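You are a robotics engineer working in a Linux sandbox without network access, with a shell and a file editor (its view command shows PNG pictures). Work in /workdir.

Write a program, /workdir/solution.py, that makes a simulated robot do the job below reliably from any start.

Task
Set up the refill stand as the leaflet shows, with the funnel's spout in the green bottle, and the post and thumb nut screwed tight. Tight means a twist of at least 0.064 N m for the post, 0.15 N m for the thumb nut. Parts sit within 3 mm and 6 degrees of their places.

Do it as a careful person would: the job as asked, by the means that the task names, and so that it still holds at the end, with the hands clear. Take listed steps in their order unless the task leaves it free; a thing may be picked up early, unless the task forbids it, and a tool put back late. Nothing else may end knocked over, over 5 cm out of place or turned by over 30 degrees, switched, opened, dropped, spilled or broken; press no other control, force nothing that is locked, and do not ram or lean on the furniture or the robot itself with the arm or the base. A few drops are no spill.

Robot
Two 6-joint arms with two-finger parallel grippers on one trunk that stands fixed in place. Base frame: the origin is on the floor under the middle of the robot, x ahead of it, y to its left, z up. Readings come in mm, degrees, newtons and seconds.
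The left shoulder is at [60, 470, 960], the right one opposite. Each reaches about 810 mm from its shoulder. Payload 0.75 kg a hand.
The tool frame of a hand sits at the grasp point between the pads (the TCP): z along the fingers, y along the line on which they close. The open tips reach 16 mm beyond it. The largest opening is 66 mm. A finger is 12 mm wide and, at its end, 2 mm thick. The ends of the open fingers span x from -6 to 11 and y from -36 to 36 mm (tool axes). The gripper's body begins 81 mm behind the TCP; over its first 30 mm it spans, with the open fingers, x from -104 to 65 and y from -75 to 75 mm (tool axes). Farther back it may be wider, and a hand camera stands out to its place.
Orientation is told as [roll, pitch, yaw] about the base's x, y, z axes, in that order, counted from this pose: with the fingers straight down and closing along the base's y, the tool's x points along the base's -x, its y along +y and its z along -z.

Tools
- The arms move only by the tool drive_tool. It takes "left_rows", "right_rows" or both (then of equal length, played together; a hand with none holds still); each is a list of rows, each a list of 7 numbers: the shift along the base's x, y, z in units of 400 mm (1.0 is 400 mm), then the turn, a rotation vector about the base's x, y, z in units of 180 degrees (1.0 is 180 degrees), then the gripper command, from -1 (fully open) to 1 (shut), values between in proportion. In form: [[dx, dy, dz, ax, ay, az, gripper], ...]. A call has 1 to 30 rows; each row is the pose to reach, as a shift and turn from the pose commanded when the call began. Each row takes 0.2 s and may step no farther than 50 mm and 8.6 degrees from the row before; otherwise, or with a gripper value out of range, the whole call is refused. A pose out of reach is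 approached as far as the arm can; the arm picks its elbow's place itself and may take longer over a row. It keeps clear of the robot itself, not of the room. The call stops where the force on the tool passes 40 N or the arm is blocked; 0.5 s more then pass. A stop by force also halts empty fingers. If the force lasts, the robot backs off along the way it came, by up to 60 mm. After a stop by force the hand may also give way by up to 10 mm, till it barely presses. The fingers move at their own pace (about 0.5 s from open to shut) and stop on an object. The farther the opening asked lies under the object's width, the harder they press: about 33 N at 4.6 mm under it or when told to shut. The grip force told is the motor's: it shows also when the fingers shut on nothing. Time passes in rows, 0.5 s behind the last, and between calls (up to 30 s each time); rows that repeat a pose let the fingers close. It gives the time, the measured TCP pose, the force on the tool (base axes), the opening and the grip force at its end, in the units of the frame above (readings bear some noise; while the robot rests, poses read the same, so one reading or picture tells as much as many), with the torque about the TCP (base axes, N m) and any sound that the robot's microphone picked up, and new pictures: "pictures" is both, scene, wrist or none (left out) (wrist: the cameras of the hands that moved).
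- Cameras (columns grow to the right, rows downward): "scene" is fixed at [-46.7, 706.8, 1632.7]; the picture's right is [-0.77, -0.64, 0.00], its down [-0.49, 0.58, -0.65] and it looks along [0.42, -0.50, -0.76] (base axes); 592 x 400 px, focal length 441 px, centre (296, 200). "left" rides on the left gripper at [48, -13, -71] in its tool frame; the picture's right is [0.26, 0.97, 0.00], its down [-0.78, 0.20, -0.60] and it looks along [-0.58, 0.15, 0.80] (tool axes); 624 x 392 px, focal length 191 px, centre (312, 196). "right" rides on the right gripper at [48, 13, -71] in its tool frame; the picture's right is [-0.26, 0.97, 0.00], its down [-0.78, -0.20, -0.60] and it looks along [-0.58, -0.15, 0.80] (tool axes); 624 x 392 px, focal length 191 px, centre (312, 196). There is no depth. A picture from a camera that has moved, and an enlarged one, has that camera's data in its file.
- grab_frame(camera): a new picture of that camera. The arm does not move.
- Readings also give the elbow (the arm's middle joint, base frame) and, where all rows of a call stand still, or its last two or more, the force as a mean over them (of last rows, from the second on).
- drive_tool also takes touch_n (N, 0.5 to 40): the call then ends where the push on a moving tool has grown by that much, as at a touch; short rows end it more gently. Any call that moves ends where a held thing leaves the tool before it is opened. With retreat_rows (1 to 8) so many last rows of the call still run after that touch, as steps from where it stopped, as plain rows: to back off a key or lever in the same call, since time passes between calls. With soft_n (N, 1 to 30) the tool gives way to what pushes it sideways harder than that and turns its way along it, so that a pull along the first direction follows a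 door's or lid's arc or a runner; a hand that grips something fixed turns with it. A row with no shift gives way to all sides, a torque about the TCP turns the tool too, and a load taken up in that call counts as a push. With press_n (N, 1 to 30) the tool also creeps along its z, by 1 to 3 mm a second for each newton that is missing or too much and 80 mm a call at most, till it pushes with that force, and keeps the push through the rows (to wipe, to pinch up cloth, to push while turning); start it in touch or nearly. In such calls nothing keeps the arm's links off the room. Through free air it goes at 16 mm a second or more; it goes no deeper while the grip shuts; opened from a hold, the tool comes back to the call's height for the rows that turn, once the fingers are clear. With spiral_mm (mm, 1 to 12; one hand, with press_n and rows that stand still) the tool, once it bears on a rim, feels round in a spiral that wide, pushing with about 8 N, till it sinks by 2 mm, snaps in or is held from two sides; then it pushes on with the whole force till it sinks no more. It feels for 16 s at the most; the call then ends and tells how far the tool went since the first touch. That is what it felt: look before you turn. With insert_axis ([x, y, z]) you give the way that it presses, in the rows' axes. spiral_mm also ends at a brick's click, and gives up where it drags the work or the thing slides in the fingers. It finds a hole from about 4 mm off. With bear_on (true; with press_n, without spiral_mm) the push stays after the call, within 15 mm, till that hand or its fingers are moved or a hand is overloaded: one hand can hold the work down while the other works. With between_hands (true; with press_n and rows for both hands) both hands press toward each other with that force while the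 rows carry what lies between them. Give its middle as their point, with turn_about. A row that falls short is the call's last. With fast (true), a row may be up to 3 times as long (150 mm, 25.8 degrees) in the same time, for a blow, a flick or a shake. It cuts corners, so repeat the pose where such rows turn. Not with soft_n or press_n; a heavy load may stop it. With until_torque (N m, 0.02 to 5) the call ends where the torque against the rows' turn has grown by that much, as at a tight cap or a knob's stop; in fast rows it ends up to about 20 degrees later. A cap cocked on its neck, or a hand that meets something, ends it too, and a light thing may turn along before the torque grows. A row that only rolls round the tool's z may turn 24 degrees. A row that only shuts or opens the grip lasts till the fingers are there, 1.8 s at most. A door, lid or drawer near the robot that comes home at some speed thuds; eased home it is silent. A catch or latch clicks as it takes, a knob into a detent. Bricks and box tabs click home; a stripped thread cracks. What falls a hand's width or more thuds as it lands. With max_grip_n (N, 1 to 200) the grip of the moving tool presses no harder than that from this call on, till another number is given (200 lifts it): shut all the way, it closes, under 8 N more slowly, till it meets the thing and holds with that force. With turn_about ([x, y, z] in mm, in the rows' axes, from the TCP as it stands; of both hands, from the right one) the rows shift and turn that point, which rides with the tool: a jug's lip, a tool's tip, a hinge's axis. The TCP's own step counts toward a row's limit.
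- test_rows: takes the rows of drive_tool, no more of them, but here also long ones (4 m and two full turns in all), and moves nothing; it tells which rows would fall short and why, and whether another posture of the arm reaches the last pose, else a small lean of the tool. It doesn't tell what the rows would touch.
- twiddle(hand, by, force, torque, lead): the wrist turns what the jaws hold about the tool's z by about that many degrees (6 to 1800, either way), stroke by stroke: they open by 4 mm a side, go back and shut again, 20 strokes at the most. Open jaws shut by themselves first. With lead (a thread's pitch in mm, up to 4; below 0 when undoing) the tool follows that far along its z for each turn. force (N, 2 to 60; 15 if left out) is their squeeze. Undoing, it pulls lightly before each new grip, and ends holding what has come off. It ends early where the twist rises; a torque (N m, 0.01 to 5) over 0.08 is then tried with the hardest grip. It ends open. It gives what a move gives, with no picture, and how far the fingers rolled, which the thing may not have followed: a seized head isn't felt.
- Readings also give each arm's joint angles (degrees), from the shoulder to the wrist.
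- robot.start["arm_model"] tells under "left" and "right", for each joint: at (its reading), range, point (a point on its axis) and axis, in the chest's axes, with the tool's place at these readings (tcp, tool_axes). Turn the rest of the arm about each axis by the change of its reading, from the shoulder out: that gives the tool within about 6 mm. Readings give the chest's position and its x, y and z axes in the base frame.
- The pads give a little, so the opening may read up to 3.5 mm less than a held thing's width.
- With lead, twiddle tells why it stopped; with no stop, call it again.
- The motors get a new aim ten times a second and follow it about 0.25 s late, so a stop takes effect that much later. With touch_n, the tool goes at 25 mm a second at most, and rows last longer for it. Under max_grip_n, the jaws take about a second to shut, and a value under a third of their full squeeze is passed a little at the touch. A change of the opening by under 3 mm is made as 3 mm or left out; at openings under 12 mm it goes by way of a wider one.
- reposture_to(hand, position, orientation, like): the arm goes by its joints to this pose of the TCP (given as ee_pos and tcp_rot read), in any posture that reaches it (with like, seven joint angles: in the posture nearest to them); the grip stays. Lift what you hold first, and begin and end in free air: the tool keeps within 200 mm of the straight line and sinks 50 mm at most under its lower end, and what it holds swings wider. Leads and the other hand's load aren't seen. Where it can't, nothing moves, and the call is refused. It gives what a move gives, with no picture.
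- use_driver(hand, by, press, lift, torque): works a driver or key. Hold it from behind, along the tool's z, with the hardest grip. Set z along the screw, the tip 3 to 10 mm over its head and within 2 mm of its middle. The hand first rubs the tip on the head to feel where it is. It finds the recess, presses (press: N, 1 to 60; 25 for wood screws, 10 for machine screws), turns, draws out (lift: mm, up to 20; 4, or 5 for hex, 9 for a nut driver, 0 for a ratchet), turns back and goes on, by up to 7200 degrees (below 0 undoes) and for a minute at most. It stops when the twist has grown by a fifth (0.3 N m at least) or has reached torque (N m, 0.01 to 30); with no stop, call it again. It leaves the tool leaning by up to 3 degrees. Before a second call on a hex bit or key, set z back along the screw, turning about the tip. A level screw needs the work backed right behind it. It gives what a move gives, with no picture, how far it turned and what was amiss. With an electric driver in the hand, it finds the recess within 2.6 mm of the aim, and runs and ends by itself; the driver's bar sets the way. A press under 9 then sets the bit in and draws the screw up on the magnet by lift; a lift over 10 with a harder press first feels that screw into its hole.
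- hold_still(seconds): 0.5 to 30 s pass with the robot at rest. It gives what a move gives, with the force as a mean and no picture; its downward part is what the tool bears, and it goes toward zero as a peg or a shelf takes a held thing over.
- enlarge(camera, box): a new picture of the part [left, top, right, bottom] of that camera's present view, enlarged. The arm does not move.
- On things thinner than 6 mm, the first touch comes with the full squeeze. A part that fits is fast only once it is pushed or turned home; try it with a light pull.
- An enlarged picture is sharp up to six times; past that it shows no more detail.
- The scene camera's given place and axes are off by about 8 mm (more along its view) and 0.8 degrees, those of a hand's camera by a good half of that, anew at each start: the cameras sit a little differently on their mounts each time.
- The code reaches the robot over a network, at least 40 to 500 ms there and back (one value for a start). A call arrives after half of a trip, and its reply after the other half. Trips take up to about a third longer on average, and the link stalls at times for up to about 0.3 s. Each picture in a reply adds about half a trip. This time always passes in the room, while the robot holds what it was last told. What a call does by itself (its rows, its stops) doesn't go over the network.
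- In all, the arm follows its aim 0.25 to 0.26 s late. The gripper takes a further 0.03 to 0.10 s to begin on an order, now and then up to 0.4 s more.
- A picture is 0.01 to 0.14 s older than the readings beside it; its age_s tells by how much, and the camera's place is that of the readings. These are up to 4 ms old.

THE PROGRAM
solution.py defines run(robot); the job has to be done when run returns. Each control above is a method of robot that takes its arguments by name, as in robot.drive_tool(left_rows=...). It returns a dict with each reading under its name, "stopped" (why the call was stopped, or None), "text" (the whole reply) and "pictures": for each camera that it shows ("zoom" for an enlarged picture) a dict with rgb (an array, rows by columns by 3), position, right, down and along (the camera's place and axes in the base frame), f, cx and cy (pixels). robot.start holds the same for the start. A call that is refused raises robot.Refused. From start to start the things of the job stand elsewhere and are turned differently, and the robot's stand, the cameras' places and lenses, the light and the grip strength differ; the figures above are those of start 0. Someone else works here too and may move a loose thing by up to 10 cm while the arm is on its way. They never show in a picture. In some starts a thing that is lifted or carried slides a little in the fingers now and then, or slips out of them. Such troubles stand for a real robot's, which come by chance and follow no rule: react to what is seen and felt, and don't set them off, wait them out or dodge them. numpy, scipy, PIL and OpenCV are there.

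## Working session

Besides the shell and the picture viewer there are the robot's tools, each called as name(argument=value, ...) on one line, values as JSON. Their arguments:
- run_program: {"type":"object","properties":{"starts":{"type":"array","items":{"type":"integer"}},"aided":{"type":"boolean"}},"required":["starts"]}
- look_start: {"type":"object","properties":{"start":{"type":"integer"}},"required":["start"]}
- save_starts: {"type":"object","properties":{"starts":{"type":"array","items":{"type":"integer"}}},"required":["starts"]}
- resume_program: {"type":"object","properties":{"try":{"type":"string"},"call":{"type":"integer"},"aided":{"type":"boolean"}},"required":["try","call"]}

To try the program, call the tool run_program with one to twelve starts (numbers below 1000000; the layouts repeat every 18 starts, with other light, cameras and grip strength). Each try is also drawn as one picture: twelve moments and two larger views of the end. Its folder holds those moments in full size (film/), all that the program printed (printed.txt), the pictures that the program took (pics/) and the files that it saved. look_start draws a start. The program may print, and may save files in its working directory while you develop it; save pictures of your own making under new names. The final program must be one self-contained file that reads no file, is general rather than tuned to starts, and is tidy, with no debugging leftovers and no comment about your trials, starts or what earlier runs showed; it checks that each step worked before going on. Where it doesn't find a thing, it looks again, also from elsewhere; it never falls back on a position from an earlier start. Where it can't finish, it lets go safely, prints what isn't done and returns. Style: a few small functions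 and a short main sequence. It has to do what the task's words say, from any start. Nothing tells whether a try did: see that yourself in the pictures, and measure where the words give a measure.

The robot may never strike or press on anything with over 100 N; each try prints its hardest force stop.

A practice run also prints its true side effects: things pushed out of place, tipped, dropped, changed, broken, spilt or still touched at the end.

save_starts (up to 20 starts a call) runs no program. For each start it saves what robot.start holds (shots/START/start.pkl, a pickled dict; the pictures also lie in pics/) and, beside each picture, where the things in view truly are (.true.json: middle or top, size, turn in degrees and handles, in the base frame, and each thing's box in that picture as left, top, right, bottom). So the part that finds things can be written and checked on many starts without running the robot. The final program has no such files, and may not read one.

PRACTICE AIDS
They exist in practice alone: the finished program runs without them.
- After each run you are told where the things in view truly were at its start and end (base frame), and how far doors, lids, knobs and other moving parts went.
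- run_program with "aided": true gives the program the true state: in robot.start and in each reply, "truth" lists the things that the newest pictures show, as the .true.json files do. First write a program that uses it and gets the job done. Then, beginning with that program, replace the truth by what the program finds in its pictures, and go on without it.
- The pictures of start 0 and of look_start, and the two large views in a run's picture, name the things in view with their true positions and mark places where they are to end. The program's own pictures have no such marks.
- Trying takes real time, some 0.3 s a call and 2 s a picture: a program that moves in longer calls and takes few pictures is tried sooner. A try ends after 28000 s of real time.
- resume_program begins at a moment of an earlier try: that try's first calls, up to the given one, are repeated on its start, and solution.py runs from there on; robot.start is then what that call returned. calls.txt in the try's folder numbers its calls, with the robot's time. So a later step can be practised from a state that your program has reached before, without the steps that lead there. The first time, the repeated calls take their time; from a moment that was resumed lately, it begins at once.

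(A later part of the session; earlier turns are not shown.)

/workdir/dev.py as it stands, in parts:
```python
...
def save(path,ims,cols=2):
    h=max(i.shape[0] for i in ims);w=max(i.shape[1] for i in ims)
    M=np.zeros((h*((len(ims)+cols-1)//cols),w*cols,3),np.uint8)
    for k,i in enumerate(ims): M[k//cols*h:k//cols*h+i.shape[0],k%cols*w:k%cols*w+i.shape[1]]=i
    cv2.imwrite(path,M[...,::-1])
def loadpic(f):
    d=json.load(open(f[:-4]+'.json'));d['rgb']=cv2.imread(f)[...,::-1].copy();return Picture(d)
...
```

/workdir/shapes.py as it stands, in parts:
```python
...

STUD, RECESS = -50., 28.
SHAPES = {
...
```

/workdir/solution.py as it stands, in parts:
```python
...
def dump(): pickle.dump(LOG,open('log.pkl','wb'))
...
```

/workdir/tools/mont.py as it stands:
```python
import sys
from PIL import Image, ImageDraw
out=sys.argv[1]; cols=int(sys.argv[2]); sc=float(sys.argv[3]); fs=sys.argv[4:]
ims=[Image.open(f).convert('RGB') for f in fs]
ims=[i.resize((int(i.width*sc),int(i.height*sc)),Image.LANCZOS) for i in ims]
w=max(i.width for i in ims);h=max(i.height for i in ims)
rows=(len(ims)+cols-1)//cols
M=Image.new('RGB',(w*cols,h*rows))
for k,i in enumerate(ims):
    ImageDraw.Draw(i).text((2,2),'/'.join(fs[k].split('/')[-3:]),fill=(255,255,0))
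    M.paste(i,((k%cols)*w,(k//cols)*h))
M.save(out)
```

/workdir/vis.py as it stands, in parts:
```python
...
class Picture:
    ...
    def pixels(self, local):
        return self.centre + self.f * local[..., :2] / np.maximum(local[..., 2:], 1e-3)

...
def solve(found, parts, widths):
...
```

View /workdir/v/a.png

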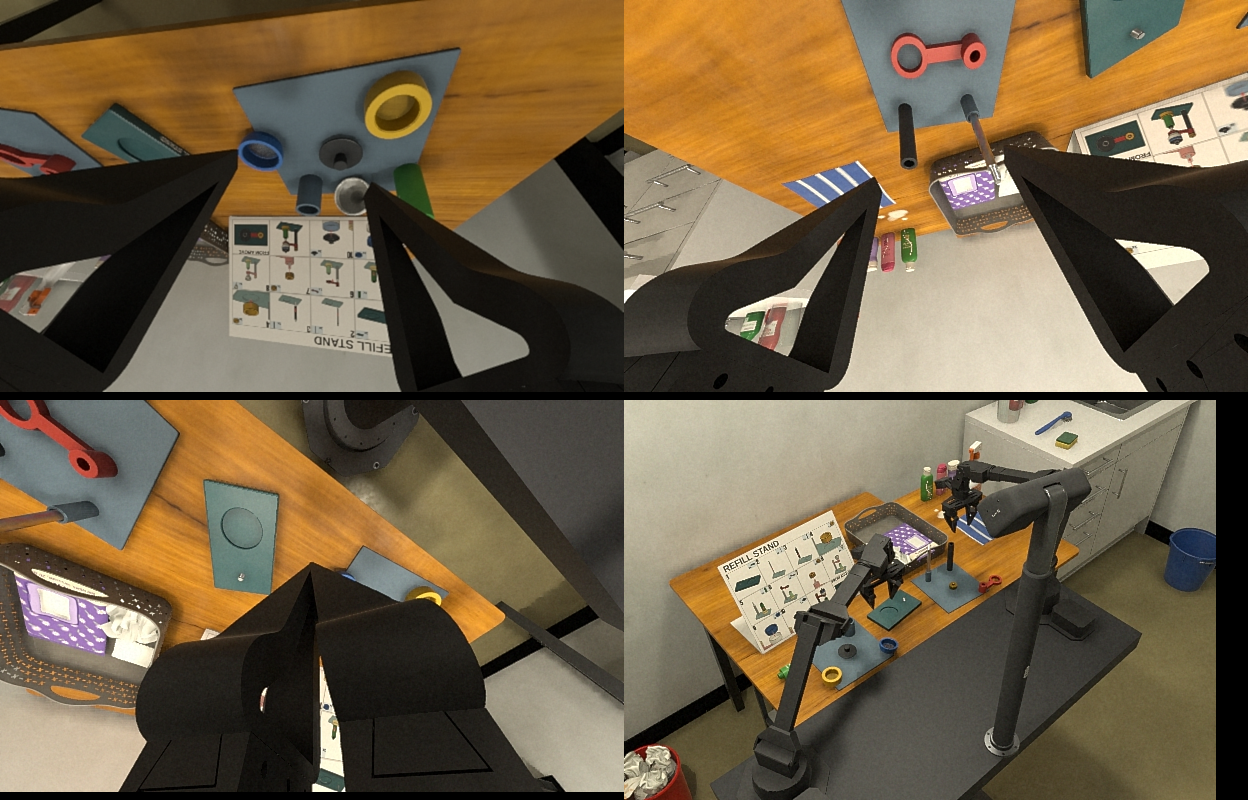

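```bash
cd /workdir && mkdir -p old src && cp kin.py shapes.py vis.py base.py dev.py t*.py old/ && cat > src/a_kin.py <<'E'
"""Sets up the refill stand. Lengths are in mm, angles in degrees, poses are 4 x 4 matrices."""
import itertools

import cv2
import numpy as np
from scipy.optimize import least_squares
from scipy.spatial import ConvexHull
from scipy.spatial.transform import Rotation as Rot

norm = np.linalg.norm


class Trouble(Exception):
    """A step did not work out."""


# ---------------------------------------------------------------- poses and the arms' kinematics

UP = np.array([0., 0., 1.])
DOWN = np.diag([-1., 1., -1.])
SHOULDER = {'left': np.array([60., 470., 960.]), 'right': np.array([60., -470., 960.])}
MIRROR = {'left': np.array([-1, 1, 1, -1, 1, -1]), 'right': np.ones(6)}
UPPER, BEND, FORE, HAND = 305.85, 11.23, 300., 199.8
Q_MIN = np.array([-170, -95, 30, -165, 16, -165.])
Q_MAX = np.array([170, 65, 165, 165, 120, 165.])


def turn(vector):
    return Rot.from_rotvec(vector, degrees=True).as_matrix()


def rz(a):
    c, s = np.cos(np.radians(a)), np.sin(np.radians(a))
    return np.array([[c, -s, 0], [s, c, 0], [0, 0, 1]])


def ry(a):
    c, s = np.cos(np.radians(a)), np.sin(np.radians(a))
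    return np.array([[c, 0, s], [0, 1, 0], [-s, 0, c]])


def pose(p=(0, 0, 0), R=np.eye(3)):
    T = np.eye(4)
    T[:3, :3], T[:3, 3] = R, p
    return T


def inv(T):
    return pose(-T[:3, :3].T @ T[:3, 3], T[:3, :3].T)


def apply(T, points):
    return np.asarray(points) @ T[:3, :3].T + T[:3, 3]


def shift(T, d):
    return pose(T[:3, 3] + d, T[:3, :3])


def nudge(T, d):
    return pose(T[:3, 3] + d[:3], turn(d[3:]) @ T[:3, :3])


def between(A, B):
    return np.r_[B[:3, 3] - A[:3, 3], Rot.from_matrix(B[:3, :3] @ A[:3, :3].T).as_rotvec(degrees=True)]


def carry(J, lever):
    """The motions J (six rows) as they are felt at the end of a lever."""
    return np.vstack([J[:3] + np.radians(np.cross(J[3:].T, lever)).T, J[3:]])


def bearing(v):
    return np.degrees(np.arctan2(v[1], v[0]))


def angle(a, b):
    return np.degrees(np.arccos(np.clip(a @ b / norm(a) / norm(b), -1, 1)))


def wrap(a):
    return (a + 180) % 360 - 180


def aim(azimuth, tilt=0):
    """A tool that points down, its fingers swung by tilt toward azimuth and its camera on the other side."""
    return rz(azimuth) @ ry(180 - tilt)


def links(side, q):
    """The elbow's and the wrist's places, the tool's pose and the joints' axes."""
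    base = rz(q[0])
    elbow = SHOULDER[side] + base @ ry(q[1] + BEND)[:, 2] * UPPER
    fore = base @ ry(q[1] + q[2])
    wrist = elbow + fore[:, 2] * FORE
    rolled = fore @ rz(q[3])
    R = rolled @ ry(q[4]) @ rz(q[5])
    axes = np.array([UP, base[:, 1], base[:, 1], fore[:, 2], rolled[:, 1], R[:, 2]])
    return elbow, wrist, pose(wrist + R[:, 2] * HAND, R), axes


def forward(side, q):
    return links(side, q)[2]


def jacobian(side, q):
    """The tool's motion per degree of each joint, and the share of the arm's weight that each joint bears."""
    elbow, wrist, T, axes = links(side, q)
    pivots = np.array([SHOULDER[side], SHOULDER[side], elbow, wrist, wrist, wrist])
    masses = np.array([(SHOULDER[side] + elbow) / 2, (elbow + wrist) / 2, wrist + T[:3, 2] * 80])
    levers = np.array([(masses[k:] - p).sum(0) for k, p in zip((0, 0, 1, 2, 2, 2), pivots)])
    load = (np.cross(UP, levers) * axes).sum(1) / 600
    return np.hstack([np.radians(np.cross(axes, T[:3, 3] - pivots)), axes]).T, load


def inverse(side, T):
    """The joint angles for a tool pose; out of reach, those of the stretched arm."""
    w = T[:3, 3] - T[:3, 2] * HAND - SHOULDER[side]
    c = np.clip((w @ w - UPPER ** 2 - FORE ** 2) / (2 * UPPER * FORE), -1, 1)
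    bend = np.arccos(c)
    lean = np.arctan2(np.hypot(w[0], w[1]), w[2]) - np.arctan2(FORE * np.sin(bend), UPPER + FORE * c)
    q = np.degrees([np.arctan2(w[1], w[0]), lean, bend]) + [0, -BEND, BEND]
    M = (rz(q[0]) @ ry(q[1] + q[2])).T @ T[:3, :3]
    wrist = np.arctan2(M[1, 2], M[0, 2]), np.arccos(np.clip(M[2, 2], -1, 1)), np.arctan2(M[2, 1], -M[2, 0])
    return np.r_[q, np.degrees(wrist)]


def leeway(q):
    """How far the joint nearest to the end of its useful range is from it."""
    return min((q - Q_MIN).min(), (Q_MAX - q).min())


E
python3 - <<'E'
s=open('/workdir/shapes.py').read()
print(s[s.index('STUD, RECESS'):])
E
python3 - <<'E'
import json,glob
for f in sorted(glob.glob('/workdir/runs/004_start1/pics/*zoom.png')): print(f[-12:],end=' ')
E
python3 tools/mont.py v/a.png 3 0.8 runs/004_start1/pics/003_scene.png shots/2/pics/000_scene.png shots/9/pics/000_scene.png shots/11/pics/000_scene.png shots/13/pics/000_scene.png shots/7/pics/000_scene.png
```

```text
STUD, RECESS = -50., 28.
SHAPES = {
    'foot': [box(-85, 85, -50, 50, 0, 16, 1.8),
             lathe((6, 16.5), (3.9, 16.5), (3.9, 29.3), (3, 30.3), (0, 30.3), x=STUD),
             lathe((40, 16), (31.3, 16), (29.8, 14.5), (29.8, 10), (0, 10), x=RECESS)],
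    'post': [lathe((0, 0), (6, 0), (6, 143.4), (5.4, 144), (4, 144), (4, 165), (3, 166), (0, 166))],
    'sleeve': [lathe((6.5, 0), (11, 0), (11, 117.4), (10.4, 118), (7.5, 118), (6.5, 117), (6.5, 0))],
    'cup': [lathe((19.6, 0), (28, 0), (29, 1), (29, 23.3), (28.3, 24), (20.9, 24), (19.6, 22.7), (19.6, 0))],
    'bottle': [lathe((0, 0), (17, 0), (19, 2), (19, 78.5), (18.6, 79.9), (9.7, 80.2), (9.7, 92), (7.9, 91.7), (7.9, 70), (0, 70))],
    'arm': [lathe((6.4, 0), (13.3, 0), (14, 0.7), (14, 29.4), (13.4, 30), (6.4, 29.5), (6.4, 0)),
            lathe((15.5, 0), (23, 0), (23, 10), (15.5, 10), (15.5, 0), x=RECESS - STUD),
            box(12, 57, -8, 8, 0, 11.3)],
    'nut': [lathe((4.3, 0), (14, 0), (14, 13.2), (13.2, 14), (5.1, 14), (4.3, 13.2), (4.3, 0))],
    'funnel': [lathe((0, 0), (3.8, 0), (4.6, 22), (14.8, 38), (14.8, 46), (16.8, 46), (29, 70), (29, 84), (26.6, 83.5), (26.6, 70.3), (13, 48), (0, 30))],
    'strainer': [lathe((0, 0), (25, 0), (26.1, 1.1), (26.1, 9.5), (29, 9.5), (29, 21), (25, 21), (23.9, 19.9), (23.9, 2), (22, 2), (22, 1), (0, 1))],
    'lid': [lathe((0, 0), (23.3, 0), (23.3, 6), (29, 6), (29, 10), (7, 10), (7, 17), (9, 18), (9, 27.5), (8.5, 28), (0, 28))],
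    'post board': [box(-95, 95, -105, 105, 0, 6, 2.4), lathe((12, 6), (10.4, 6), (10.4, 50.4), (7.4, 50.8), (7.4, 6), x=-45, y=65)],
    'funnel board': [box(-105, 105, -105, 105, 0, 6, 2.4), lathe((22, 6), (20, 6), (20, 61), (19, 62), (17, 62), (15.5, 60.5), (15.5, 6), x=55, y=60)],
}

FINGER_EDGES = np.array([[(-1.6, -0.07, 16), (-23, 5.85, -45)], [(-1.6, -0.07, 16), (8.4, 0, 16.1)],
                         [(8.15, 2.03, 16), (14.2, 15.11, -14)]])
FINGER_HULLS = [np.array([(-2, 0, 16), (8.5, 0, 16), (8.5, 2, 16), (-23.5, 5.8, -46), (15.5, 17, -18), (17.5, 5, -46),
                          (-17, 5, -70), (17.5, 5, -62)]),
                np.array([(15.5, 16, -16), (17.5, 30, -24), (18.5, 38, -32), (18.5, 39, -42), (18.5, 30, -62),
                          (17.5, 5, -62), (-17, 5, -70), (-17, 35, -38)])]

004_zoom.png 005_zoom.png 006_zoom.png 007_zoom.png 008_zoom.png 009_zoom.png 010_zoom.png 011_zoom.png 012_zoom.png 013_zoom.png 017_zoom.png 021_zoom.png 024_zoom.png 034_zoom.png 
```

View /workdir/v/a.png

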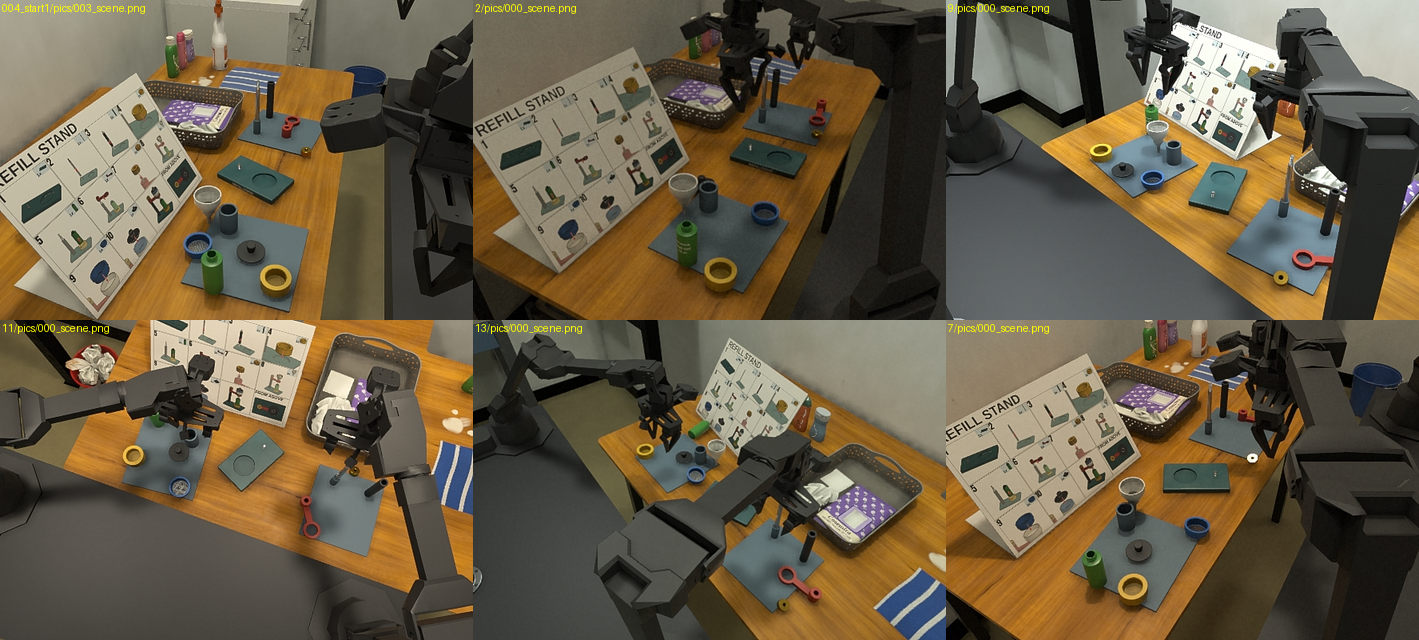

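```bash
cd /workdir && python3 - <<'E'
from dev import *
ims=[]
for s in (11,9,13,3,0,5):
    p=loadpic(f'shots/{s}/pics/000_scene.png');im=p.rgb.copy()
    for (x,z),c in (((170,833),(255,0,0)),((200,833),(0,255,0)),((140,833),(0,255,255))):
        P=apply(inv(p.told),np.c_[np.full(60,x),np.linspace(-600,600,60),np.full(60,z)])
        for u in p.pixels(P[P[:,2]>50]): cv2.circle(im,tuple(u.round().astype(int).tolist()),1,c,-1)
    ims.append(cv2.resize(im,None,fx=.8,fy=.8,interpolation=cv2.INTER_AREA))
save('v/a.png',ims,3)
E
```

```text
(no output)
```

View /workdir/v/a.png

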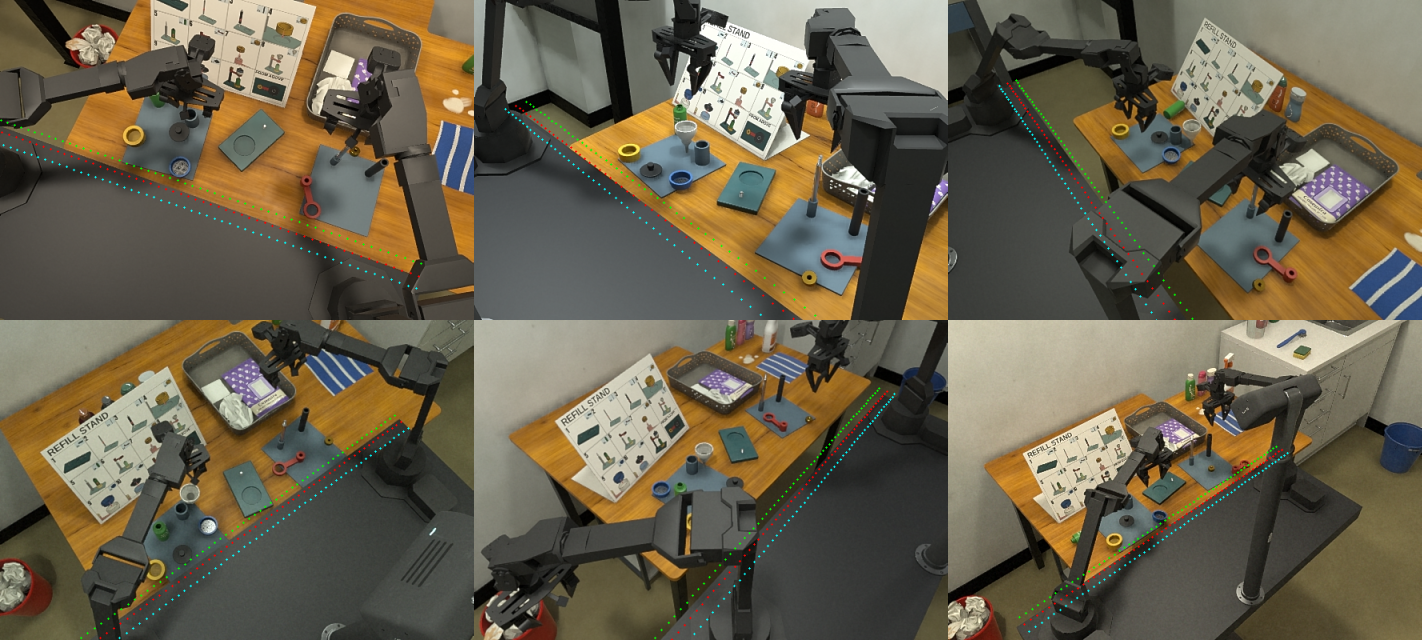

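```bash
cd /workdir && cat > src/b_shapes.py <<'E'
# ---------------------------------------------------------------- the shapes of the things and of the hand

TABLE, BOARD = 750., 6.
STUD, RECESS = -50., 28.


def lathe(*profile, x=0., y=0.):
    """A body of revolution; the profile is a run of (radius, height)."""
    return 'lathe', np.array([x, y, 0.]), np.array(profile, float)


def box(x0, x1, y0, y1, z0, z1, bevel=0.5):
    return 'box', np.array([[x0, y0, z0], [x1, y1, z1]], float), bevel


SHAPES = {
    'post board': [box(-95, 95, -105, 105, 0, 6, 2.4),
                   lathe((12, 6), (10.4, 6), (10.4, 50.4), (7.4, 50.8), (7.4, 6), x=-45, y=65)],
    'funnel board': [box(-105, 105, -105, 105, 0, 6, 2.4),
                     lathe((22, 6), (20.2, 6), (20.2, 61.3), (15.4, 61.3), (15.4, 6), x=55, y=60)],
    'leaflet': [box(-1.5, 0, -210, 210, 0, 282)],
    'foot': [box(-85, 85, -50, 50, 0, 16, 1.8),
             lathe((6, 16.5), (3.9, 16.5), (3.9, 29.3), (3, 30.3), (0, 30.3), x=STUD),
             lathe((40, 16), (31.3, 16), (29.8, 14.5), (29.8, 10), (0, 10), x=RECESS)],
    'post': [lathe((0, 0), (6, 0), (6, 143.4), (5.4, 144), (4, 144), (4, 165), (3, 166), (0, 166))],
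    'sleeve': [lathe((6.5, 0), (11, 0), (11, 117.4), (10.4, 118), (7.5, 118), (6.5, 117), (6.5, 0))],
    'cup': [lathe((19.6, 0), (28, 0), (29, 1), (29, 23.3), (28.3, 24), (20.9, 24), (19.6, 22.7), (19.6, 0))],
    'bottle': [lathe((0, 0), (17, 0), (19, 2), (19, 78.5), (18.6, 79.9), (9.7, 80.2), (9.7, 92), (7.9, 91.7),
                     (7.9, 70), (0, 70))],
    'ring arm': [lathe((6.4, 0), (13.3, 0), (14, 0.7), (14, 29.4), (13.4, 30), (6.4, 29.5), (6.4, 0)),
                 lathe((15.5, 0), (23, 0), (23, 10), (15.5, 10), (15.5, 0), x=RECESS - STUD),
                 box(12, 57, -8, 8, 0, 11.3)],
    'thumb nut': [lathe((4.3, 0), (14, 0), (14, 13.2), (13.2, 14), (5.1, 14), (4.3, 13.2), (4.3, 0))],
    'funnel': [lathe((0, 0), (3.8, 0), (4.6, 22), (14.8, 38), (14.8, 46), (16.8, 46), (29, 70), (29, 84),
                     (26.6, 83.5), (26.6, 70.3), (13, 48), (0, 30))],
    'strainer': [lathe((0, 0), (25, 0), (26.1, 1.1), (26.1, 9.5), (29, 9.5), (29, 21), (25, 21), (23.9, 19.9),
                       (23.9, 2), (22, 2), (22, 1), (0, 1))],
    'lid': [lathe((0, 0), (23.3, 0), (23.3, 6), (29, 6), (29, 10), (7, 10), (7, 17), (9, 18), (9, 27.5), (8.5, 28),
                  (0, 28))],
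}
BOARDS = 'post board', 'funnel board'

FINGER_EDGES = np.array([[(-1.6, -0.07, 16), (-23, 5.85, -45)], [(-1.6, -0.07, 16), (8.4, 0, 16.1)],
                         [(8.15, 2.03, 16), (14.2, 15.11, -14)]])
FINGER = [np.array([(-2, 0, 16), (8.5, 0, 16), (8.5, 2, 16), (-2, 2, 16), (-23.5, 5.8, -46), (15.5, 17, -18),
                    (17.5, 5, -46), (-17, 5, -70), (17.5, 5, -62)]),
          np.array([(15.5, 16, -16), (17.5, 30, -24), (18.5, 38, -32), (18.5, 39, -42), (18.5, 30, -62),
                    (17.5, 5, -62), (-17, 5, -70), (-17, 35, -38)])]
PALM = [np.array(list(itertools.product(*span)), float) for span in (
    [(-104, 65), (-75, 75), (-150, -81)], [(-150, 40), (-45, 45), (-230, -111)], [(30, 66), (-35, 35), (-81, -62)])]


def surface(name, step):
    """Points all over a thing, about step apart."""
    out = []
    for kind, a, b in SHAPES[name]:
        if kind == 'box':
            out += itertools.product(*(np.linspace(lo, hi, int((hi - lo) / step) + 2) for lo, hi in a.T))
            continue
        for p, q in zip(b, b[1:]):
            for r, z in np.linspace(p, q, int(norm(q - p) / step) + 1, endpoint=False):
                around = np.linspace(0, 2 * np.pi, 4 * int(1.6 * r / step + 1), endpoint=False)
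                out += list(a + np.c_[r * np.cos(around), r * np.sin(around), z + 0 * around])
    return np.array(out)


SKIN = {name: surface(name, 20 if name == 'leaflet' else 8) for name in SHAPES}


E
cat > src/c_vision.py <<'E'
# ---------------------------------------------------------------- edges in pictures

def lathe_edges(profile, eye, step):
    run = np.diff(profile, axis=0)
    length = norm(run, axis=1)
    normal = run[:, ::-1] * [1, -1] / length[:, None]
    away, toward = np.hypot(eye[0], eye[1]) + 1e-6, np.arctan2(eye[1], eye[0])
    out = []
    for k, (r, z) in enumerate(profile):
        a = np.linspace(0, 2 * np.pi, max(10, int(2 * np.pi * r / step)) * (r > 0), endpoint=False)
        sides = normal[max(k - 1, 0):k + 1]
        facing = np.outer(away * np.cos(a - toward) - r, sides[:, 0]) + (eye[2] - z) * sides[:, 1] > 0
        outline = facing[:, 0] != facing[:, -1]
        keep = outline | (facing.all(1) & (sides[0] @ sides[-1] < 0.9))
        c, s, (wide, high) = np.cos(a[keep]), np.sin(a[keep]), sides.mean(0) * 0.2
        out.append(np.c_[r * c, r * s, z + 0 * c, -s, c, 0 * c, wide * c, wide * s, high + 0 * c, outline[keep]])
    for k, (nr, nz) in enumerate(normal):
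        c = (nr * profile[k, 0] + nz * (profile[k, 1] - eye[2])) / (nr * away) if nr > 0.05 else 2
        if abs(c) < 1:
            n = int(length[k] / step) + 1
            r, z = (profile[k] + np.outer((np.arange(n) + 0.5) / n, run[k])).T
            for a in toward + np.arccos(c) * np.array([-1, 1]):
                radial = np.array([np.cos(a), np.sin(a), 0])
                rest = np.r_[(radial * run[k, 0] + UP * run[k, 1]) / length[k], (radial * nr + UP * nz) * 0.2, 1]
                out.append(np.c_[np.outer(r, radial) + np.outer(z, UP), np.tile(rest, (n, 1))])
    return np.vstack(out)


def box_edges(corners, bevel, eye, step):
    out = [np.zeros((0, 10))]
    for along, a, b in itertools.product(range(3), (0, 1), (0, 1)):
        i, j = (along + 1) % 3, (along + 2) % 3
        p, sign, bulge = np.zeros((3, 3))
        sign[i], sign[j], p[i], p[j] = 2 * a - 1, 2 * b - 1, corners[a, i], corners[b, j]
        p -= sign * bevel
        sight = (eye - p) * sign
        if (sight[i] > 0) != (sight[j] > 0):
            lo, hi = corners[:, along] + [bevel + 1, -bevel - 1]
            n = int(abs(hi - lo) / step) + 1
            bulge[i], bulge[j] = abs(sight[j]), abs(sight[i])
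            points = np.tile(p + sign * bulge * bevel / norm(bulge), (n, 1))
            points[:, along] = lo + (hi - lo) * (np.arange(n) + 0.5) / n
            out.append(np.c_[points, np.tile(np.r_[np.eye(3)[along], sign * 0.8, 1], (n, 1))])
    return np.vstack(out)


def edges(name, eye, step):
    """A thing's edges as seen from eye. A row holds a point, its tangent, a hair outward and 1 for an outline."""
    return np.vstack([lathe_edges(b, eye - a, step) + np.r_[a, np.zeros(7)] if kind == 'lathe'
                      else box_edges(a, b, eye, step) for kind, a, b in SHAPES[name]])


def lathe_hit(profile, eye, rays):
    best = np.full(len(rays), np.inf)
    flat, cross = (rays[:, :2] ** 2).sum(1), rays[:, :2] @ eye[:2]
    near = np.nonzero(eye[:2] @ eye[:2] - cross ** 2 / flat < profile[:, 0].max() ** 2)[0]
    if len(near):
        flat, cross, dz = flat[near, None], cross[near, None], rays[near, 2:]
        (r0, z0), (widen, rise) = profile[:-1].T, np.diff(profile, axis=0).T
        rise = np.where(rise == 0, 0.01, rise)
        slope = widen / rise
        at = r0 + slope * (eye[2] - z0)
        A, B, C = flat - (slope * dz) ** 2, cross - at * slope * dz, eye[:2] @ eye[:2] - at ** 2
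        root = B * B - A * C
        t = (-B + np.sqrt(np.abs(root)) * np.array([-1, 1])[:, None, None]) / A
        share = (eye[2] + t * dz - z0) / rise
        t[(root < 0) | (share < 0) | (share > 1) | (t < 0)] = np.inf
        best[near] = t.min((0, 2))
    return best


def first_hit(name, T, eye, rays):
    """How far along each ray, in ray lengths, the thing at pose T is first met."""
    eye, rays = apply(inv(T), eye), rays @ T[:3, :3]
    rays, best = np.where(np.abs(rays) < 1e-9, 1e-9, rays), np.inf
    for kind, a, b in SHAPES[name]:
        if kind == 'box':
            core = a + np.array([[0.4], [-0.4]]) * b - [[0, 0, 0], [0, 0, 6 * (name == 'foot')]]
            t = (core[:, None] - eye) / rays
            enter, leave = t.min(0).max(1), t.max(0).min(1)
            best = np.minimum(best, np.where((enter < leave) & (enter > 0), enter, np.inf))
        else:
            best = np.minimum(best, lathe_hit(b, eye - a, rays))
    return best


def sample(image, uv):
    uv = uv.astype(np.float32)
    return cv2.remap(image, uv[..., 0], uv[..., 1], cv2.INTER_LINEAR, borderMode=cv2.BORDER_REPLICATE)


class Picture:
    def __init__(self, shot):
        self.rgb = shot['rgb']
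        self.soft = cv2.GaussianBlur(np.sqrt(self.rgb.astype(np.float32) + 6) * 16, (0, 0), 0.7)
        self.f, self.centre = shot['f'], np.array([shot['cx'], shot['cy']]) - 0.5
        self.size = np.array(self.rgb.shape[1::-1])
        self.free = np.ones(self.rgb.shape[:2], np.uint8)

    def pixels(self, local):
        return self.centre + self.f * local[..., :2] / np.maximum(local[..., 2:], 1e-3)

    def shows(self, uv, margin=3):
        inside = ((uv > margin) & (uv < self.size - 1 - margin)).all(-1)
        at = np.clip(uv, 0, self.size - 1).round().astype(int)
        return inside & (self.free[at[..., 1], at[..., 0]] > 0)

    def mask_fingers(self, mount, gap):
        for side, hull in itertools.product((-1, 1), FINGER):
            uv = self.pixels(apply(inv(mount), (hull + [0, gap / 2, 0]) * [1, side, 1]))
            cv2.fillConvexPoly(self.free, cv2.convexHull(np.clip(uv, -2e4, 2e4).round().astype(np.int32)), 0)
        self.free = cv2.erode(self.free, np.ones((3, 3), np.uint8), iterations=2 + int(self.f / 300))
        return self

    def peaks(self, uv, normal, reach):
        """Where, within reach pixels across each edge point, the colour steps, and how clearly."""
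        line = uv[:, None] + normal[:, None] * np.arange(-reach - 1, reach + 2)[:, None]
        colour = sum(sample(self.soft, line + k * normal[:, None, ::-1] * [1.5, -1.5]) for k in (-1, 0, 1)) / 3
        step = colour[:, 2:] - colour[:, :-2]
        grey = step.mean(2, keepdims=True)
        strength = np.sqrt(grey[..., 0] ** 2 + 2 * ((step - grey) ** 2).sum(2)) * self.shows(line[:, 1:-1], 1)
        a, b, c = strength[:, :-2], strength[:, 1:-1], strength[:, 2:]
        peak = (b > a) & (b >= c) & (a > 0) & (c > 0)
        offset = np.arange(1 - reach, reach) + 0.5 * (a - c) / np.minimum(a - 2 * b + c, -1e-6) * peak
        return offset, peak * np.clip((b - 4) / 16, 0, 1) * (0.6 + 0.4 * np.minimum(b / 60, 1))


def visible_edges(pic, camera, name, world):
    """The edges of a thing that a picture should show, and their normals in it; world holds all poses."""
    T, eye = world[name], camera[:3, 3]
    e = edges(name, apply(inv(T), eye), max(0.6, 4 * norm(eye - apply(T, SKIN[name].mean(0))) / pic.f))
    local = inv(camera) @ T
    p = apply(local, e[:, :3])
    e = e[(p[:, 2] > 15) & pic.shows(pic.pixels(p))]
    for other in world:
        if len(e):
            rays = apply(T, e[:, :3] + e[:, 6:9]) - eye
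            e = e[first_hit(other, world[other], eye, rays) > 1 - 0.5 / norm(rays, axis=1)]
    d = pic.pixels(apply(local, e[:, :3] + 0.1 * e[:, 3:6])) - pic.pixels(apply(local, e[:, :3]))
    return e, d[:, ::-1] * [1, -1] / (norm(d, axis=1, keepdims=True) + 1e-9)


def finger_outline(pic, mount, gap):
    """Points on the fingers' outlines, their pixels and their outward normals there."""
    line = np.repeat([0, 1, 2], (30, 8, 20))
    share = np.r_[np.linspace(.06, .94, 30), np.linspace(.2, .8, 8), np.linspace(.08, .92, 20)][:, None]
    run = (FINGER_EDGES[:, 1] - FINGER_EDGES[:, 0])[line]
    outward = np.array([(-.3, -1, 0), (0, -.5, 1), (1, 1, 0)])[line]
    P, run, outward = (np.vstack([v * [1, -1, 1], v])
                       for v in (FINGER_EDGES[line, 0] + run * share + [0, gap / 2, 0], run, outward))
    uv, ahead, out = (pic.pixels(apply(inv(mount), P + d)) for d in (0, run / 100, outward))
    normal = (ahead - uv)[:, ::-1] * [1, -1]
    return P, uv, normal * (np.sign((normal * (out - uv)).sum(1)) / norm(normal, axis=1))[:, None]


def find_mount(pics, gap, nominal):
    """The camera's true pose in the tool frame, from the open fingers, and the share of their outline found."""
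    P, _, normal = finger_outline(pics[0], nominal, gap)
    shifts = np.mgrid[-12:13, -12:13, -12:13].reshape(3, -1).T
    uv, grey = pics[0].pixels(apply(inv(nominal), P - shifts[:, None])), pics[0].soft.mean(2)
    contrast = sample(grey, uv + 2 * normal) - sample(grey, uv - 2 * normal)
    d = np.r_[shifts[np.clip(contrast, -25, 25).sum(1).argmax()], 0., 0, 0]
    for width in (1., .6, .4, .3, .2, .2):
        seen = []
        for pic in pics:
            P, uv, normal = finger_outline(pic, nudge(nominal, d), gap)
            offset, w = pic.peaks(uv, normal, 20)
            w = w * np.exp(-0.5 * (offset / np.hypot(width * pic.f / 90, 0.7)) ** 2)
            ok, place = w.sum(1) > 0.2, (uv * normal).sum(1) + (w * offset).sum(1) / (w.sum(1) + 1e-9)
            seen.append((pic, P[ok], normal[ok], place[ok]))
        d = least_squares(lambda v: np.concatenate([v / [3, 3, 3, .3, .3, .3]] + [
            (pic.pixels(apply(inv(nudge(nominal, v)), P)) * n).sum(1) - at for pic, P, n, at in seen]),
            d, loss='soft_l1').x
    return nudge(nominal, d), len(seen[0][1]) / len(uv)


E
cat > src/d_belief.py <<'E'
# ---------------------------------------------------------------- where the things and the hands truly are

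WANDER = np.array([.6, .6, .6, .13, .13, .13])
ARM_SPREAD = np.r_[1.5, 1.5, 1.5, 3.5, 2, 4, .4, 1.5, 2.5, 2.5, 6, 6, 5, .4, .4, 1.5, WANDER]


def true_tool(side, motors, errors):
    """The tool's pose at these motor angles, and how it moves with the arm's errors.

    The errors are the joints' offsets, their sag, the base's shift and lean, the hand's length and a local rest."""
    load = jacobian(side, motors)[1]
    q = motors + errors[:6] + load * np.r_[0, errors[6:10], 0]
    J, T = jacobian(side, q)[0], forward(side, q)
    base = carry(np.eye(6)[:, :5], T[:3, 3] - SHOULDER[side])
    B = np.c_[J, (J * load)[:, 1:5], base, np.r_[T[:3, 2], 0, 0, 0], np.eye(6)]
    return nudge(T, B[:, 10:] @ errors[10:]), B


class Belief:
    """A Kalman filter over both arms' errors and the poses of all things; a thing may ride on a hand or a thing."""

    def __init__(self):
        spreads = {**{side: ARM_SPREAD for side in SHOULDER}, **{name: np.ones(6) for name in SHAPES}}
        ends = np.cumsum([len(s) for s in spreads.values()])
        self.slot = {name: np.arange(end - len(s), end) for (name, s), end in zip(spreads.items(), ends)}
        self.x, self.P = np.zeros(ends[-1]), np.diag(np.concatenate(list(spreads.values())) ** 2)
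        self.anchor, self.motors, self.mount, self.looked_at = {}, {}, {}, {}

    def __contains__(self, name):
        return name in self.anchor

    def __getitem__(self, name):
        return self.locate(name)[0]

    def world(self):
        return {name: self[name] for name in self.anchor}

    def locate(self, name):
        """The pose of a thing or a hand, and how it moves with the state."""
        J, k = np.zeros((6, len(self.x))), self.slot[name]
        if name in SHOULDER:
            T, J[:, k] = true_tool(name, self.motors[name], self.x[k])
            return T, J
        parent, local = self.anchor[name]
        base, J = self.locate(parent) if parent else (np.eye(4), J)
        T = base @ nudge(local, self.x[k])
        J = carry(J, T[:3, 3] - base[:3, 3])
        J[:, k] = np.kron(np.eye(2), base[:3, :3])
        return T, J

    def camera(self, side):
        T, J = self.locate(side)
        return T @ self.mount[side], carry(J, T[:3, :3] @ self.mount[side][:3, 3])

    def put(self, name, T, spread, parent=None):
        """Starts a thing anew at T; the spread is along and about its parent's axes."""
        k = self.slot[name]
        self.anchor[name] = parent, inv(self[parent]) @ T if parent else T
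        self.x[k] = self.P[k] = self.P[:, k] = 0
        self.P[k, k] = np.square(spread)

    def loosen(self, name, spread):
        k = self.slot[name][-6:]
        self.P[k, k] += np.square(spread)

    def parent(self, name):
        return self.anchor[name][0] if name in self.anchor else None

    def state(self):
        return self.x.copy(), self.P.copy(), dict(self.anchor)

    def restore(self, state):
        self.x, self.P, self.anchor = state[0].copy(), state[1].copy(), dict(state[2])

    def age(self, side):
        """Lets an arm's local error wander by as much as the arm has moved since its last look."""
        k, moved = self.slot[side][-6:], norm(self.motors[side] - self.looked_at.get(side, 0))
        kept = 0.97 * np.exp(-moved / 50)
        self.x[k] *= kept
        self.P[k] *= kept
        self.P[:, k] *= kept
        self.loosen(side, WANDER * np.sqrt(1 - kept ** 2))
        self.looked_at[side] = self.motors[side]

    def motors_for(self, side, T):
        """The motor angles that truly bring the tool to T."""
        errors, q = self.x[self.slot[side]], inverse(side, T)
        B = true_tool(side, q - errors[:6], errors)[1]
        q = inverse(side, nudge(T, -B[:, 10:] @ errors[10:])) - errors[:6]
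        return q - jacobian(side, q)[1] * np.r_[0, errors[6:10], 0]


class Trace:
    """A thing's edges in one picture, with the colour steps near each."""

    def __init__(self, belief, side, pic, name, world, camera):
        self.pic, self.name = pic, name
        self.e, self.normal = visible_edges(pic, camera[0], name, world)
        if len(self.e):
            self.at, D, self.scale = self.project(belief.locate(name), camera)
            self.doubt = np.sqrt(((D @ belief.P) * D).sum(1).mean()) / self.scale

    def project(self, thing, camera):
        """How far along their normals the edges lie, how that moves with the state, and the pixels per mm."""
        (T, J), (C, Jc) = thing, camera
        P = apply(T, self.e[:, :3])
        local = apply(inv(C), P)
        z, self.uv = local[:, 2:], self.pic.pixels(local)
        d = self.pic.f / z * np.c_[self.normal, -(self.normal * local[:, :2]).sum(1) / z[:, 0]] @ C[:3, :3].T
        D = np.c_[d, np.radians(np.cross(P - T[:3, 3], d))] @ (J - carry(Jc, T[:3, 3] - C[:3, 3]))
        return (self.uv * self.normal).sum(1), D, self.pic.f / np.median(z)

    def gather(self, width):
        offset, self.weight = self.pic.peaks(self.uv, self.normal, int(min(2.5 * width * self.scale, 70)) + 4)
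        self.place, self.width = self.at[:, None] + offset, width

    def pull(self, belief, camera, narrowing):
        """The normal equations by which the colour steps pull on the state."""
        at, D, scale = self.project(belief.locate(self.name), camera)
        width, miss = max(0.2, self.width * narrowing) * scale, self.place - at[:, None]
        w = self.weight * np.exp(-0.5 * (miss / np.hypot(width, 0.7)) ** 2)
        total = w.sum(1) + 1e-9
        self.found = total / (total + 0.15)
        W = self.found * (0.5 + 0.5 * self.e[:, 9]) / (0.25 + 0.25 * width ** 2) / max(1, len(at) / 50)
        return D.T @ (D * W[:, None]), D.T @ (W * (w * miss).sum(1) / total)


def fit(belief, side, pics, names):
    """Updates the belief till the things' edges lie on the pictures'; gives each one's share of outline found."""
    prior, info = belief.x.copy(), np.linalg.inv(belief.P)
    for stage in range(5):
        world, camera = belief.world(), belief.camera(side)
        traces = [t for t in (Trace(belief, side, p, n, world, camera) for p in pics for n in names) if len(t.e) > 5]
        for t in traces:
            t.gather(min(1.3 * t.doubt + 0.3, 16) / 3 ** stage)
        last = all(t.width < 0.5 for t in traces)
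        for narrowing in np.geomspace(1, 0.33, 5):
            H, g, camera = info.copy(), info @ (prior - belief.x), belief.camera(side)
            for t in traces:
                dH, dg = t.pull(belief, camera, narrowing)
                H, g = H + dH, g + dg
            belief.x += np.linalg.solve(H, g) * (1 if last else 1.3)
        if last:
            break
    belief.P = np.linalg.inv(H)
    found = {n: np.concatenate([t.found[t.e[:, 9] > 0] for t in traces if t.name == n] + [[]]) for n in names}
    return {n: f.mean() for n, f in found.items() if len(f) >= 15}


def observe(belief, side, pics, names):
    """Like fit, but what does not look as it should is left out of the update."""
    before = belief.state()
    scores = fit(belief, side, pics, names)
    good = [n for n in scores if scores[n] > 0.45]
    if len(good) < len(scores):
        belief.restore(before)
        scores.update(fit(belief, side, pics, good))
    return scores


E
cat > src/e_arm.py <<'E'
# ---------------------------------------------------------------- moving an arm

FRICTION = np.array([.15, .6, .42, .22, .2, .05])


def read_pose(reply, side):
    return pose(reply[side + '_ee_pos'], Rot.from_euler('xyz', reply[side + '_tcp_rot'], degrees=True).as_matrix() @ DOWN)


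def steps(A, B, mm, deg):
    """The poses of a straight move from A to B."""
    d = between(A, B)
    n = int(max(norm(d[:3]) / mm, norm(d[3:]) / deg)) + 1
    return [nudge(A, d * (i + 1) / n) for i in range(n)]


class Arm:
    """An arm that is told true poses. Each joint's aim leads it by its droop and by its friction band."""

    def __init__(self, robot, belief, side):
        self.robot, self.belief, self.side, self.grip, self.held = robot, belief, side, -1., None
        self.droop, self.slack = np.zeros(6), np.zeros(6)
        self.resume(robot.start)
        shot = robot.start['pictures'][side]
        U, _, V = np.linalg.svd(np.column_stack([shot['right'], shot['down'], shot['along']]))
        belief.mount[side] = inv(read_pose(robot.start, side)) @ pose(shot['position'], U @ V)

    @property
    def tool(self):
        return self.belief[self.side]

    def take(self, reply):
        self.q = self.belief.motors[self.side] = inverse(self.side, read_pose(reply, self.side))
        self.gap, self.reply = reply[self.side + '_finger_gap'], reply

    def resume(self, reply):
        """Carries on after a call that left the commanded pose wherever it ended."""
        self.take(reply)
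        self.sent = forward(self.side, self.q + self.droop + FRICTION * self.slack)

    def send(self, poses, **options):
        """Commands these poses; false if the arm was stopped on the way."""
        while poses:
            rows = [[*between(self.sent, T) / np.repeat([400, 180], 3), self.grip] for T in poses[:30]]
            reply = self.robot.drive_tool(**{self.side + '_rows': rows}, **options)
            self.take(reply)
            self.sent, poses = poses[:30][-1], poses[30:]
            if reply['stopped'] or 'press_n' in options:
                self.resume(reply)
            if reply['stopped']:
                return False
        return True

    def play(self, path, free=True, share=1., **options):
        """Runs through these motor angles. Only a move in free air teaches the droop."""
        start, last, slack, poses = self.q, self.q, self.slack, [self.sent]
        for q in path:
            slack, last = np.clip(slack + (q - last) / 0.05, -1, 1), q
            lead = self.droop + FRICTION * (self.slack + share * (slack - self.slack))
            poses += steps(poses[-1], forward(self.side, q + lead), 49, 8.4)
        done = self.send(poses[1:] + poses[-1:], **options)
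        if done and free:
            lead = inverse(self.side, self.sent) - self.q
            self.slack = np.where(np.abs(self.q - start) > 0.3, slack, np.clip((lead - self.droop) / FRICTION, -1, 1))
            self.droop = lead - FRICTION * self.slack
        else:
            self.slack = slack
        return done

    def follow(self, poses, **options):
        return self.play([self.belief.motors_for(self.side, T) for T in poses], **options)

    def line(self, T, mm=20, **options):
        return self.follow(steps(self.tool, T, mm, 6), **options)

    def settle(self, point, target, within=0.6, tries=8):
        """Brings a point of the tool's frame onto a target by the three large joints, which move most finely."""
        weight = np.array([1, 1, 0.4])
        for _ in range(tries):
            miss = (target - apply(self.tool, point)) * weight
            if norm(miss) < within:
                break
            J = carry(jacobian(self.side, self.q)[0], self.tool[:3, :3] @ point)[:3, :3] * weight[:, None]
            change = 0.8 * np.linalg.solve(J.T @ J + 0.5 * np.eye(3), J.T @ miss)
            self.play([self.q + np.r_[change, 0, 0, 0]], share=0.6)
        return norm((target - apply(self.tool, point)) * weight)

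    def fingers(self, gap, **options):
        self.grip = float(np.clip(1 - gap / 33, -1, 1))
        self.send([self.sent], **options)

    def pictures(self, *spots):
        """A wide picture and one enlarged on each spot, a (place, radius)."""
        reply = self.robot.grab_frame(camera=self.side)
        self.take(reply)
        pics = [Picture(reply['pictures'][self.side])]
        wide, camera = pics[0], self.belief.camera(self.side)[0]
        for place, radius in spots:
            local = apply(inv(camera), place)
            half = np.clip(wide.f * radius / max(local[2], 1), 33, 130) * wide.size / wide.size[1]
            middle = np.clip(wide.pixels(local), half, wide.size - half)
            corners = [int(v) for v in np.r_[middle - half, middle + half]]
            pics.append(Picture(self.robot.enlarge(camera=self.side, box=corners)['pictures']['zoom']))
        return pics

    def look(self, *spots):
        """Updates the belief from new pictures; gives how well each thing in view looks as it should."""
        self.pics = [p.mask_fingers(self.belief.mount[self.side], self.gap) for p in self.pictures(*spots)]
        self.belief.age(self.side)
        return observe(self.belief, self.side, self.pics, list(self.belief.anchor))

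    def calibrate(self):
        """Finds how the camera sits on the hand."""
        pics = self.pictures((apply(self.tool, [0, 0, 0]), 45))
        self.belief.mount[self.side], found = find_mount(pics, self.gap, self.belief.mount[self.side])
        return found


E
cat > tools/build.py <<'E'
import sys,glob
src=''.join(open(f).read() for f in sorted(glob.glob('/workdir/src/*.py'))).rstrip()+'\n'
extra=''.join('\n\n'+open('/workdir/'+f).read() for f in sys.argv[1:])
open('/workdir/solution.py','w').write(src+extra)
E
cat > exp.py <<'E'
import pickle
def run(robot):
    np.set_printoptions(precision=1,suppress=True,linewidth=150)
    B=Belief();A={s:Arm(robot,B,s) for s in SHOULDER};L=[]
    def swing(a,T):
        q1=B.motors_for(a.side,T);n=int(np.abs((q1-a.q)/[4,4,4,7,7,8]).max())+1
        a.play([a.q+(q1-a.q)*(i+1)/n for i in range(n)])
    for a in A.values():
        T=a.tool;T[2,3]=max(T[2,3],1050)
        a.line(T,mm=40)
    swing(A['left'],pose([230,430,1080],aim(0)))
    for side,views in (('right',[([330,-300,1040],0,0),([440,-300,1040],0,8),([390,-120,1040],20,8)]),('left',[([330,210,1040],0,0),([440,210,1040],0,12),([400,80,1040],-20,15)])):
        a=A[side]
        for k,(p,az,t) in enumerate(views):
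            T=pose(p,aim(az,t));swing(a,T)
            r=robot.grab_frame(camera=side)
            if k==0: print(list(r))
            a.take(r);shots=[r['pictures'][side]]
            print(side,between(T,a.tool))
            if k==0: shots.append(robot.enlarge(camera=side,box=[156,98,468,294])['pictures']['zoom'])
            L.append(dict(side=side,q=a.q,gap=a.gap,shots=shots,truth=r.get('truth'),nominal=B.mount[side]))
        swing(a,pose([230,430*np.sign(SHOULDER[side][1]),1080],aim(0)))
    pickle.dump(L,open('log.pkl','wb'))
E
python3 tools/build.py exp.py && python3 -c "import solution"
```

```text
(no output)
```

run_program(starts=[22], aided=true)

```text
start 22: the program crashed; ended at 8 s after 5 calls; force stops 0; side effects: none; picture: runs/012_start22/film.png
truly, at the start (base frame, mm): stand foot middle [462.0, -84.0, 765.0], turned 41.0 degrees; spacer sleeve middle [500.0, -361.0, 815.0], turned -90.0 degrees; ring arm middle [395.0, -384.0, 771.0], turned 100.0 degrees; bottle cup middle [346.0, 281.0, 768.0], turned -90.0 degrees; refill bottle middle [430.0, 270.0, 802.0], turned -113.0 degrees; funnel middle [524.0, 119.0, 771.0], turned -67.0 degrees; strainer middle [337.0, 131.0, 766.0], turned -90.0 degrees; funnel lid middle [400.0, 189.0, 770.0], turned -90.0 degrees; post middle [500.0, -261.0, 839.0], turned -90.0 degrees; thumb nut middle [348.0, -248.0, 763.0], turned 85.0 degrees; funnel board middle [404.0, 189.0, 781.0], turned -90.0 degrees; post board middle [435.0, -307.0, 775.0], turned -90.0 degrees
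truly, at the end (base frame, mm): stand foot middle [462.0, -84.0, 765.0], turned 41.0 degrees; spacer sleeve middle [500.0, -361.0, 815.0], turned -90.0 degrees; ring arm middle [395.0, -384.0, 771.0], turned 100.0 degrees; bottle cup middle [346.0, 281.0, 768.0], turned -90.0 degrees; refill bottle middle [430.0, 270.0, 802.0], turned -113.0 degrees; funnel middle [524.0, 119.0, 771.0], turned -67.0 degrees; strainer middle [337.0, 131.0, 766.0], turned -90.0 degrees; funnel lid middle [400.0, 189.0, 770.0], turned -90.0 degrees; post middle [500.0, -261.0, 839.0], turned -90.0 degrees; thumb nut middle [348.0, -248.0, 763.0], turned 85.0 degrees; post board middle [435.0, -307.0, 775.0], turned -90.0 degrees; funnel board middle [404.0, 189.0, 781.0], turned -90.0 degrees
['stopped', 'text', 'taken', 'truth', 'pictures']
Traceback (most recent call last):
  File "solution.py", line 673, in run
    a.take(r);shots=[r['pictures'][side]]
    ~~~~~~^^^
  File "solution.py", line 570, in take
    self.q = self.belief.motors[self.side] = inverse(self.side, read_pose(reply, self.side))
                                                                ~~~~~~~~~^^^^^^^^^^^^^^^^^^
  File "solution.py", line 544, in read_pose
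    return pose(reply[side + '_ee_pos'], Rot.from_euler('xyz', reply[side + '_tcp_rot'], degrees=True).as_matrix() @ DOWN)
                ~~~~~^^^^^^^^^^^^^^^^^^
KeyError: 'right_ee_pos'
```

```bash
cd /workdir && python3 - <<'E'
s=open('src/e_arm.py').read()
s=s.replace("""        reply = self.robot.grab_frame(camera=self.side)
        self.take(reply)
        pics = [Picture(reply['pictures'][self.side])]
""","""        self.take(self.robot.hold_still(seconds=0.5))
        pics = [Picture(self.robot.grab_frame(camera=self.side)['pictures'][self.side])]
""")
open('src/e_arm.py','w').write(s)
s=open('exp.py').read()
s=s.replace("""            r=robot.grab_frame(camera=side)
            if k==0: print(list(r))
            a.take(r);""","""            a.take(robot.hold_still(seconds=.5));r=robot.grab_frame(camera=side)
            """).replace("            print(side,between(T,a.tool))\n","")
open('exp.py','w').write(s)
E
python3 tools/build.py exp.py
```

```text
(no output)
```

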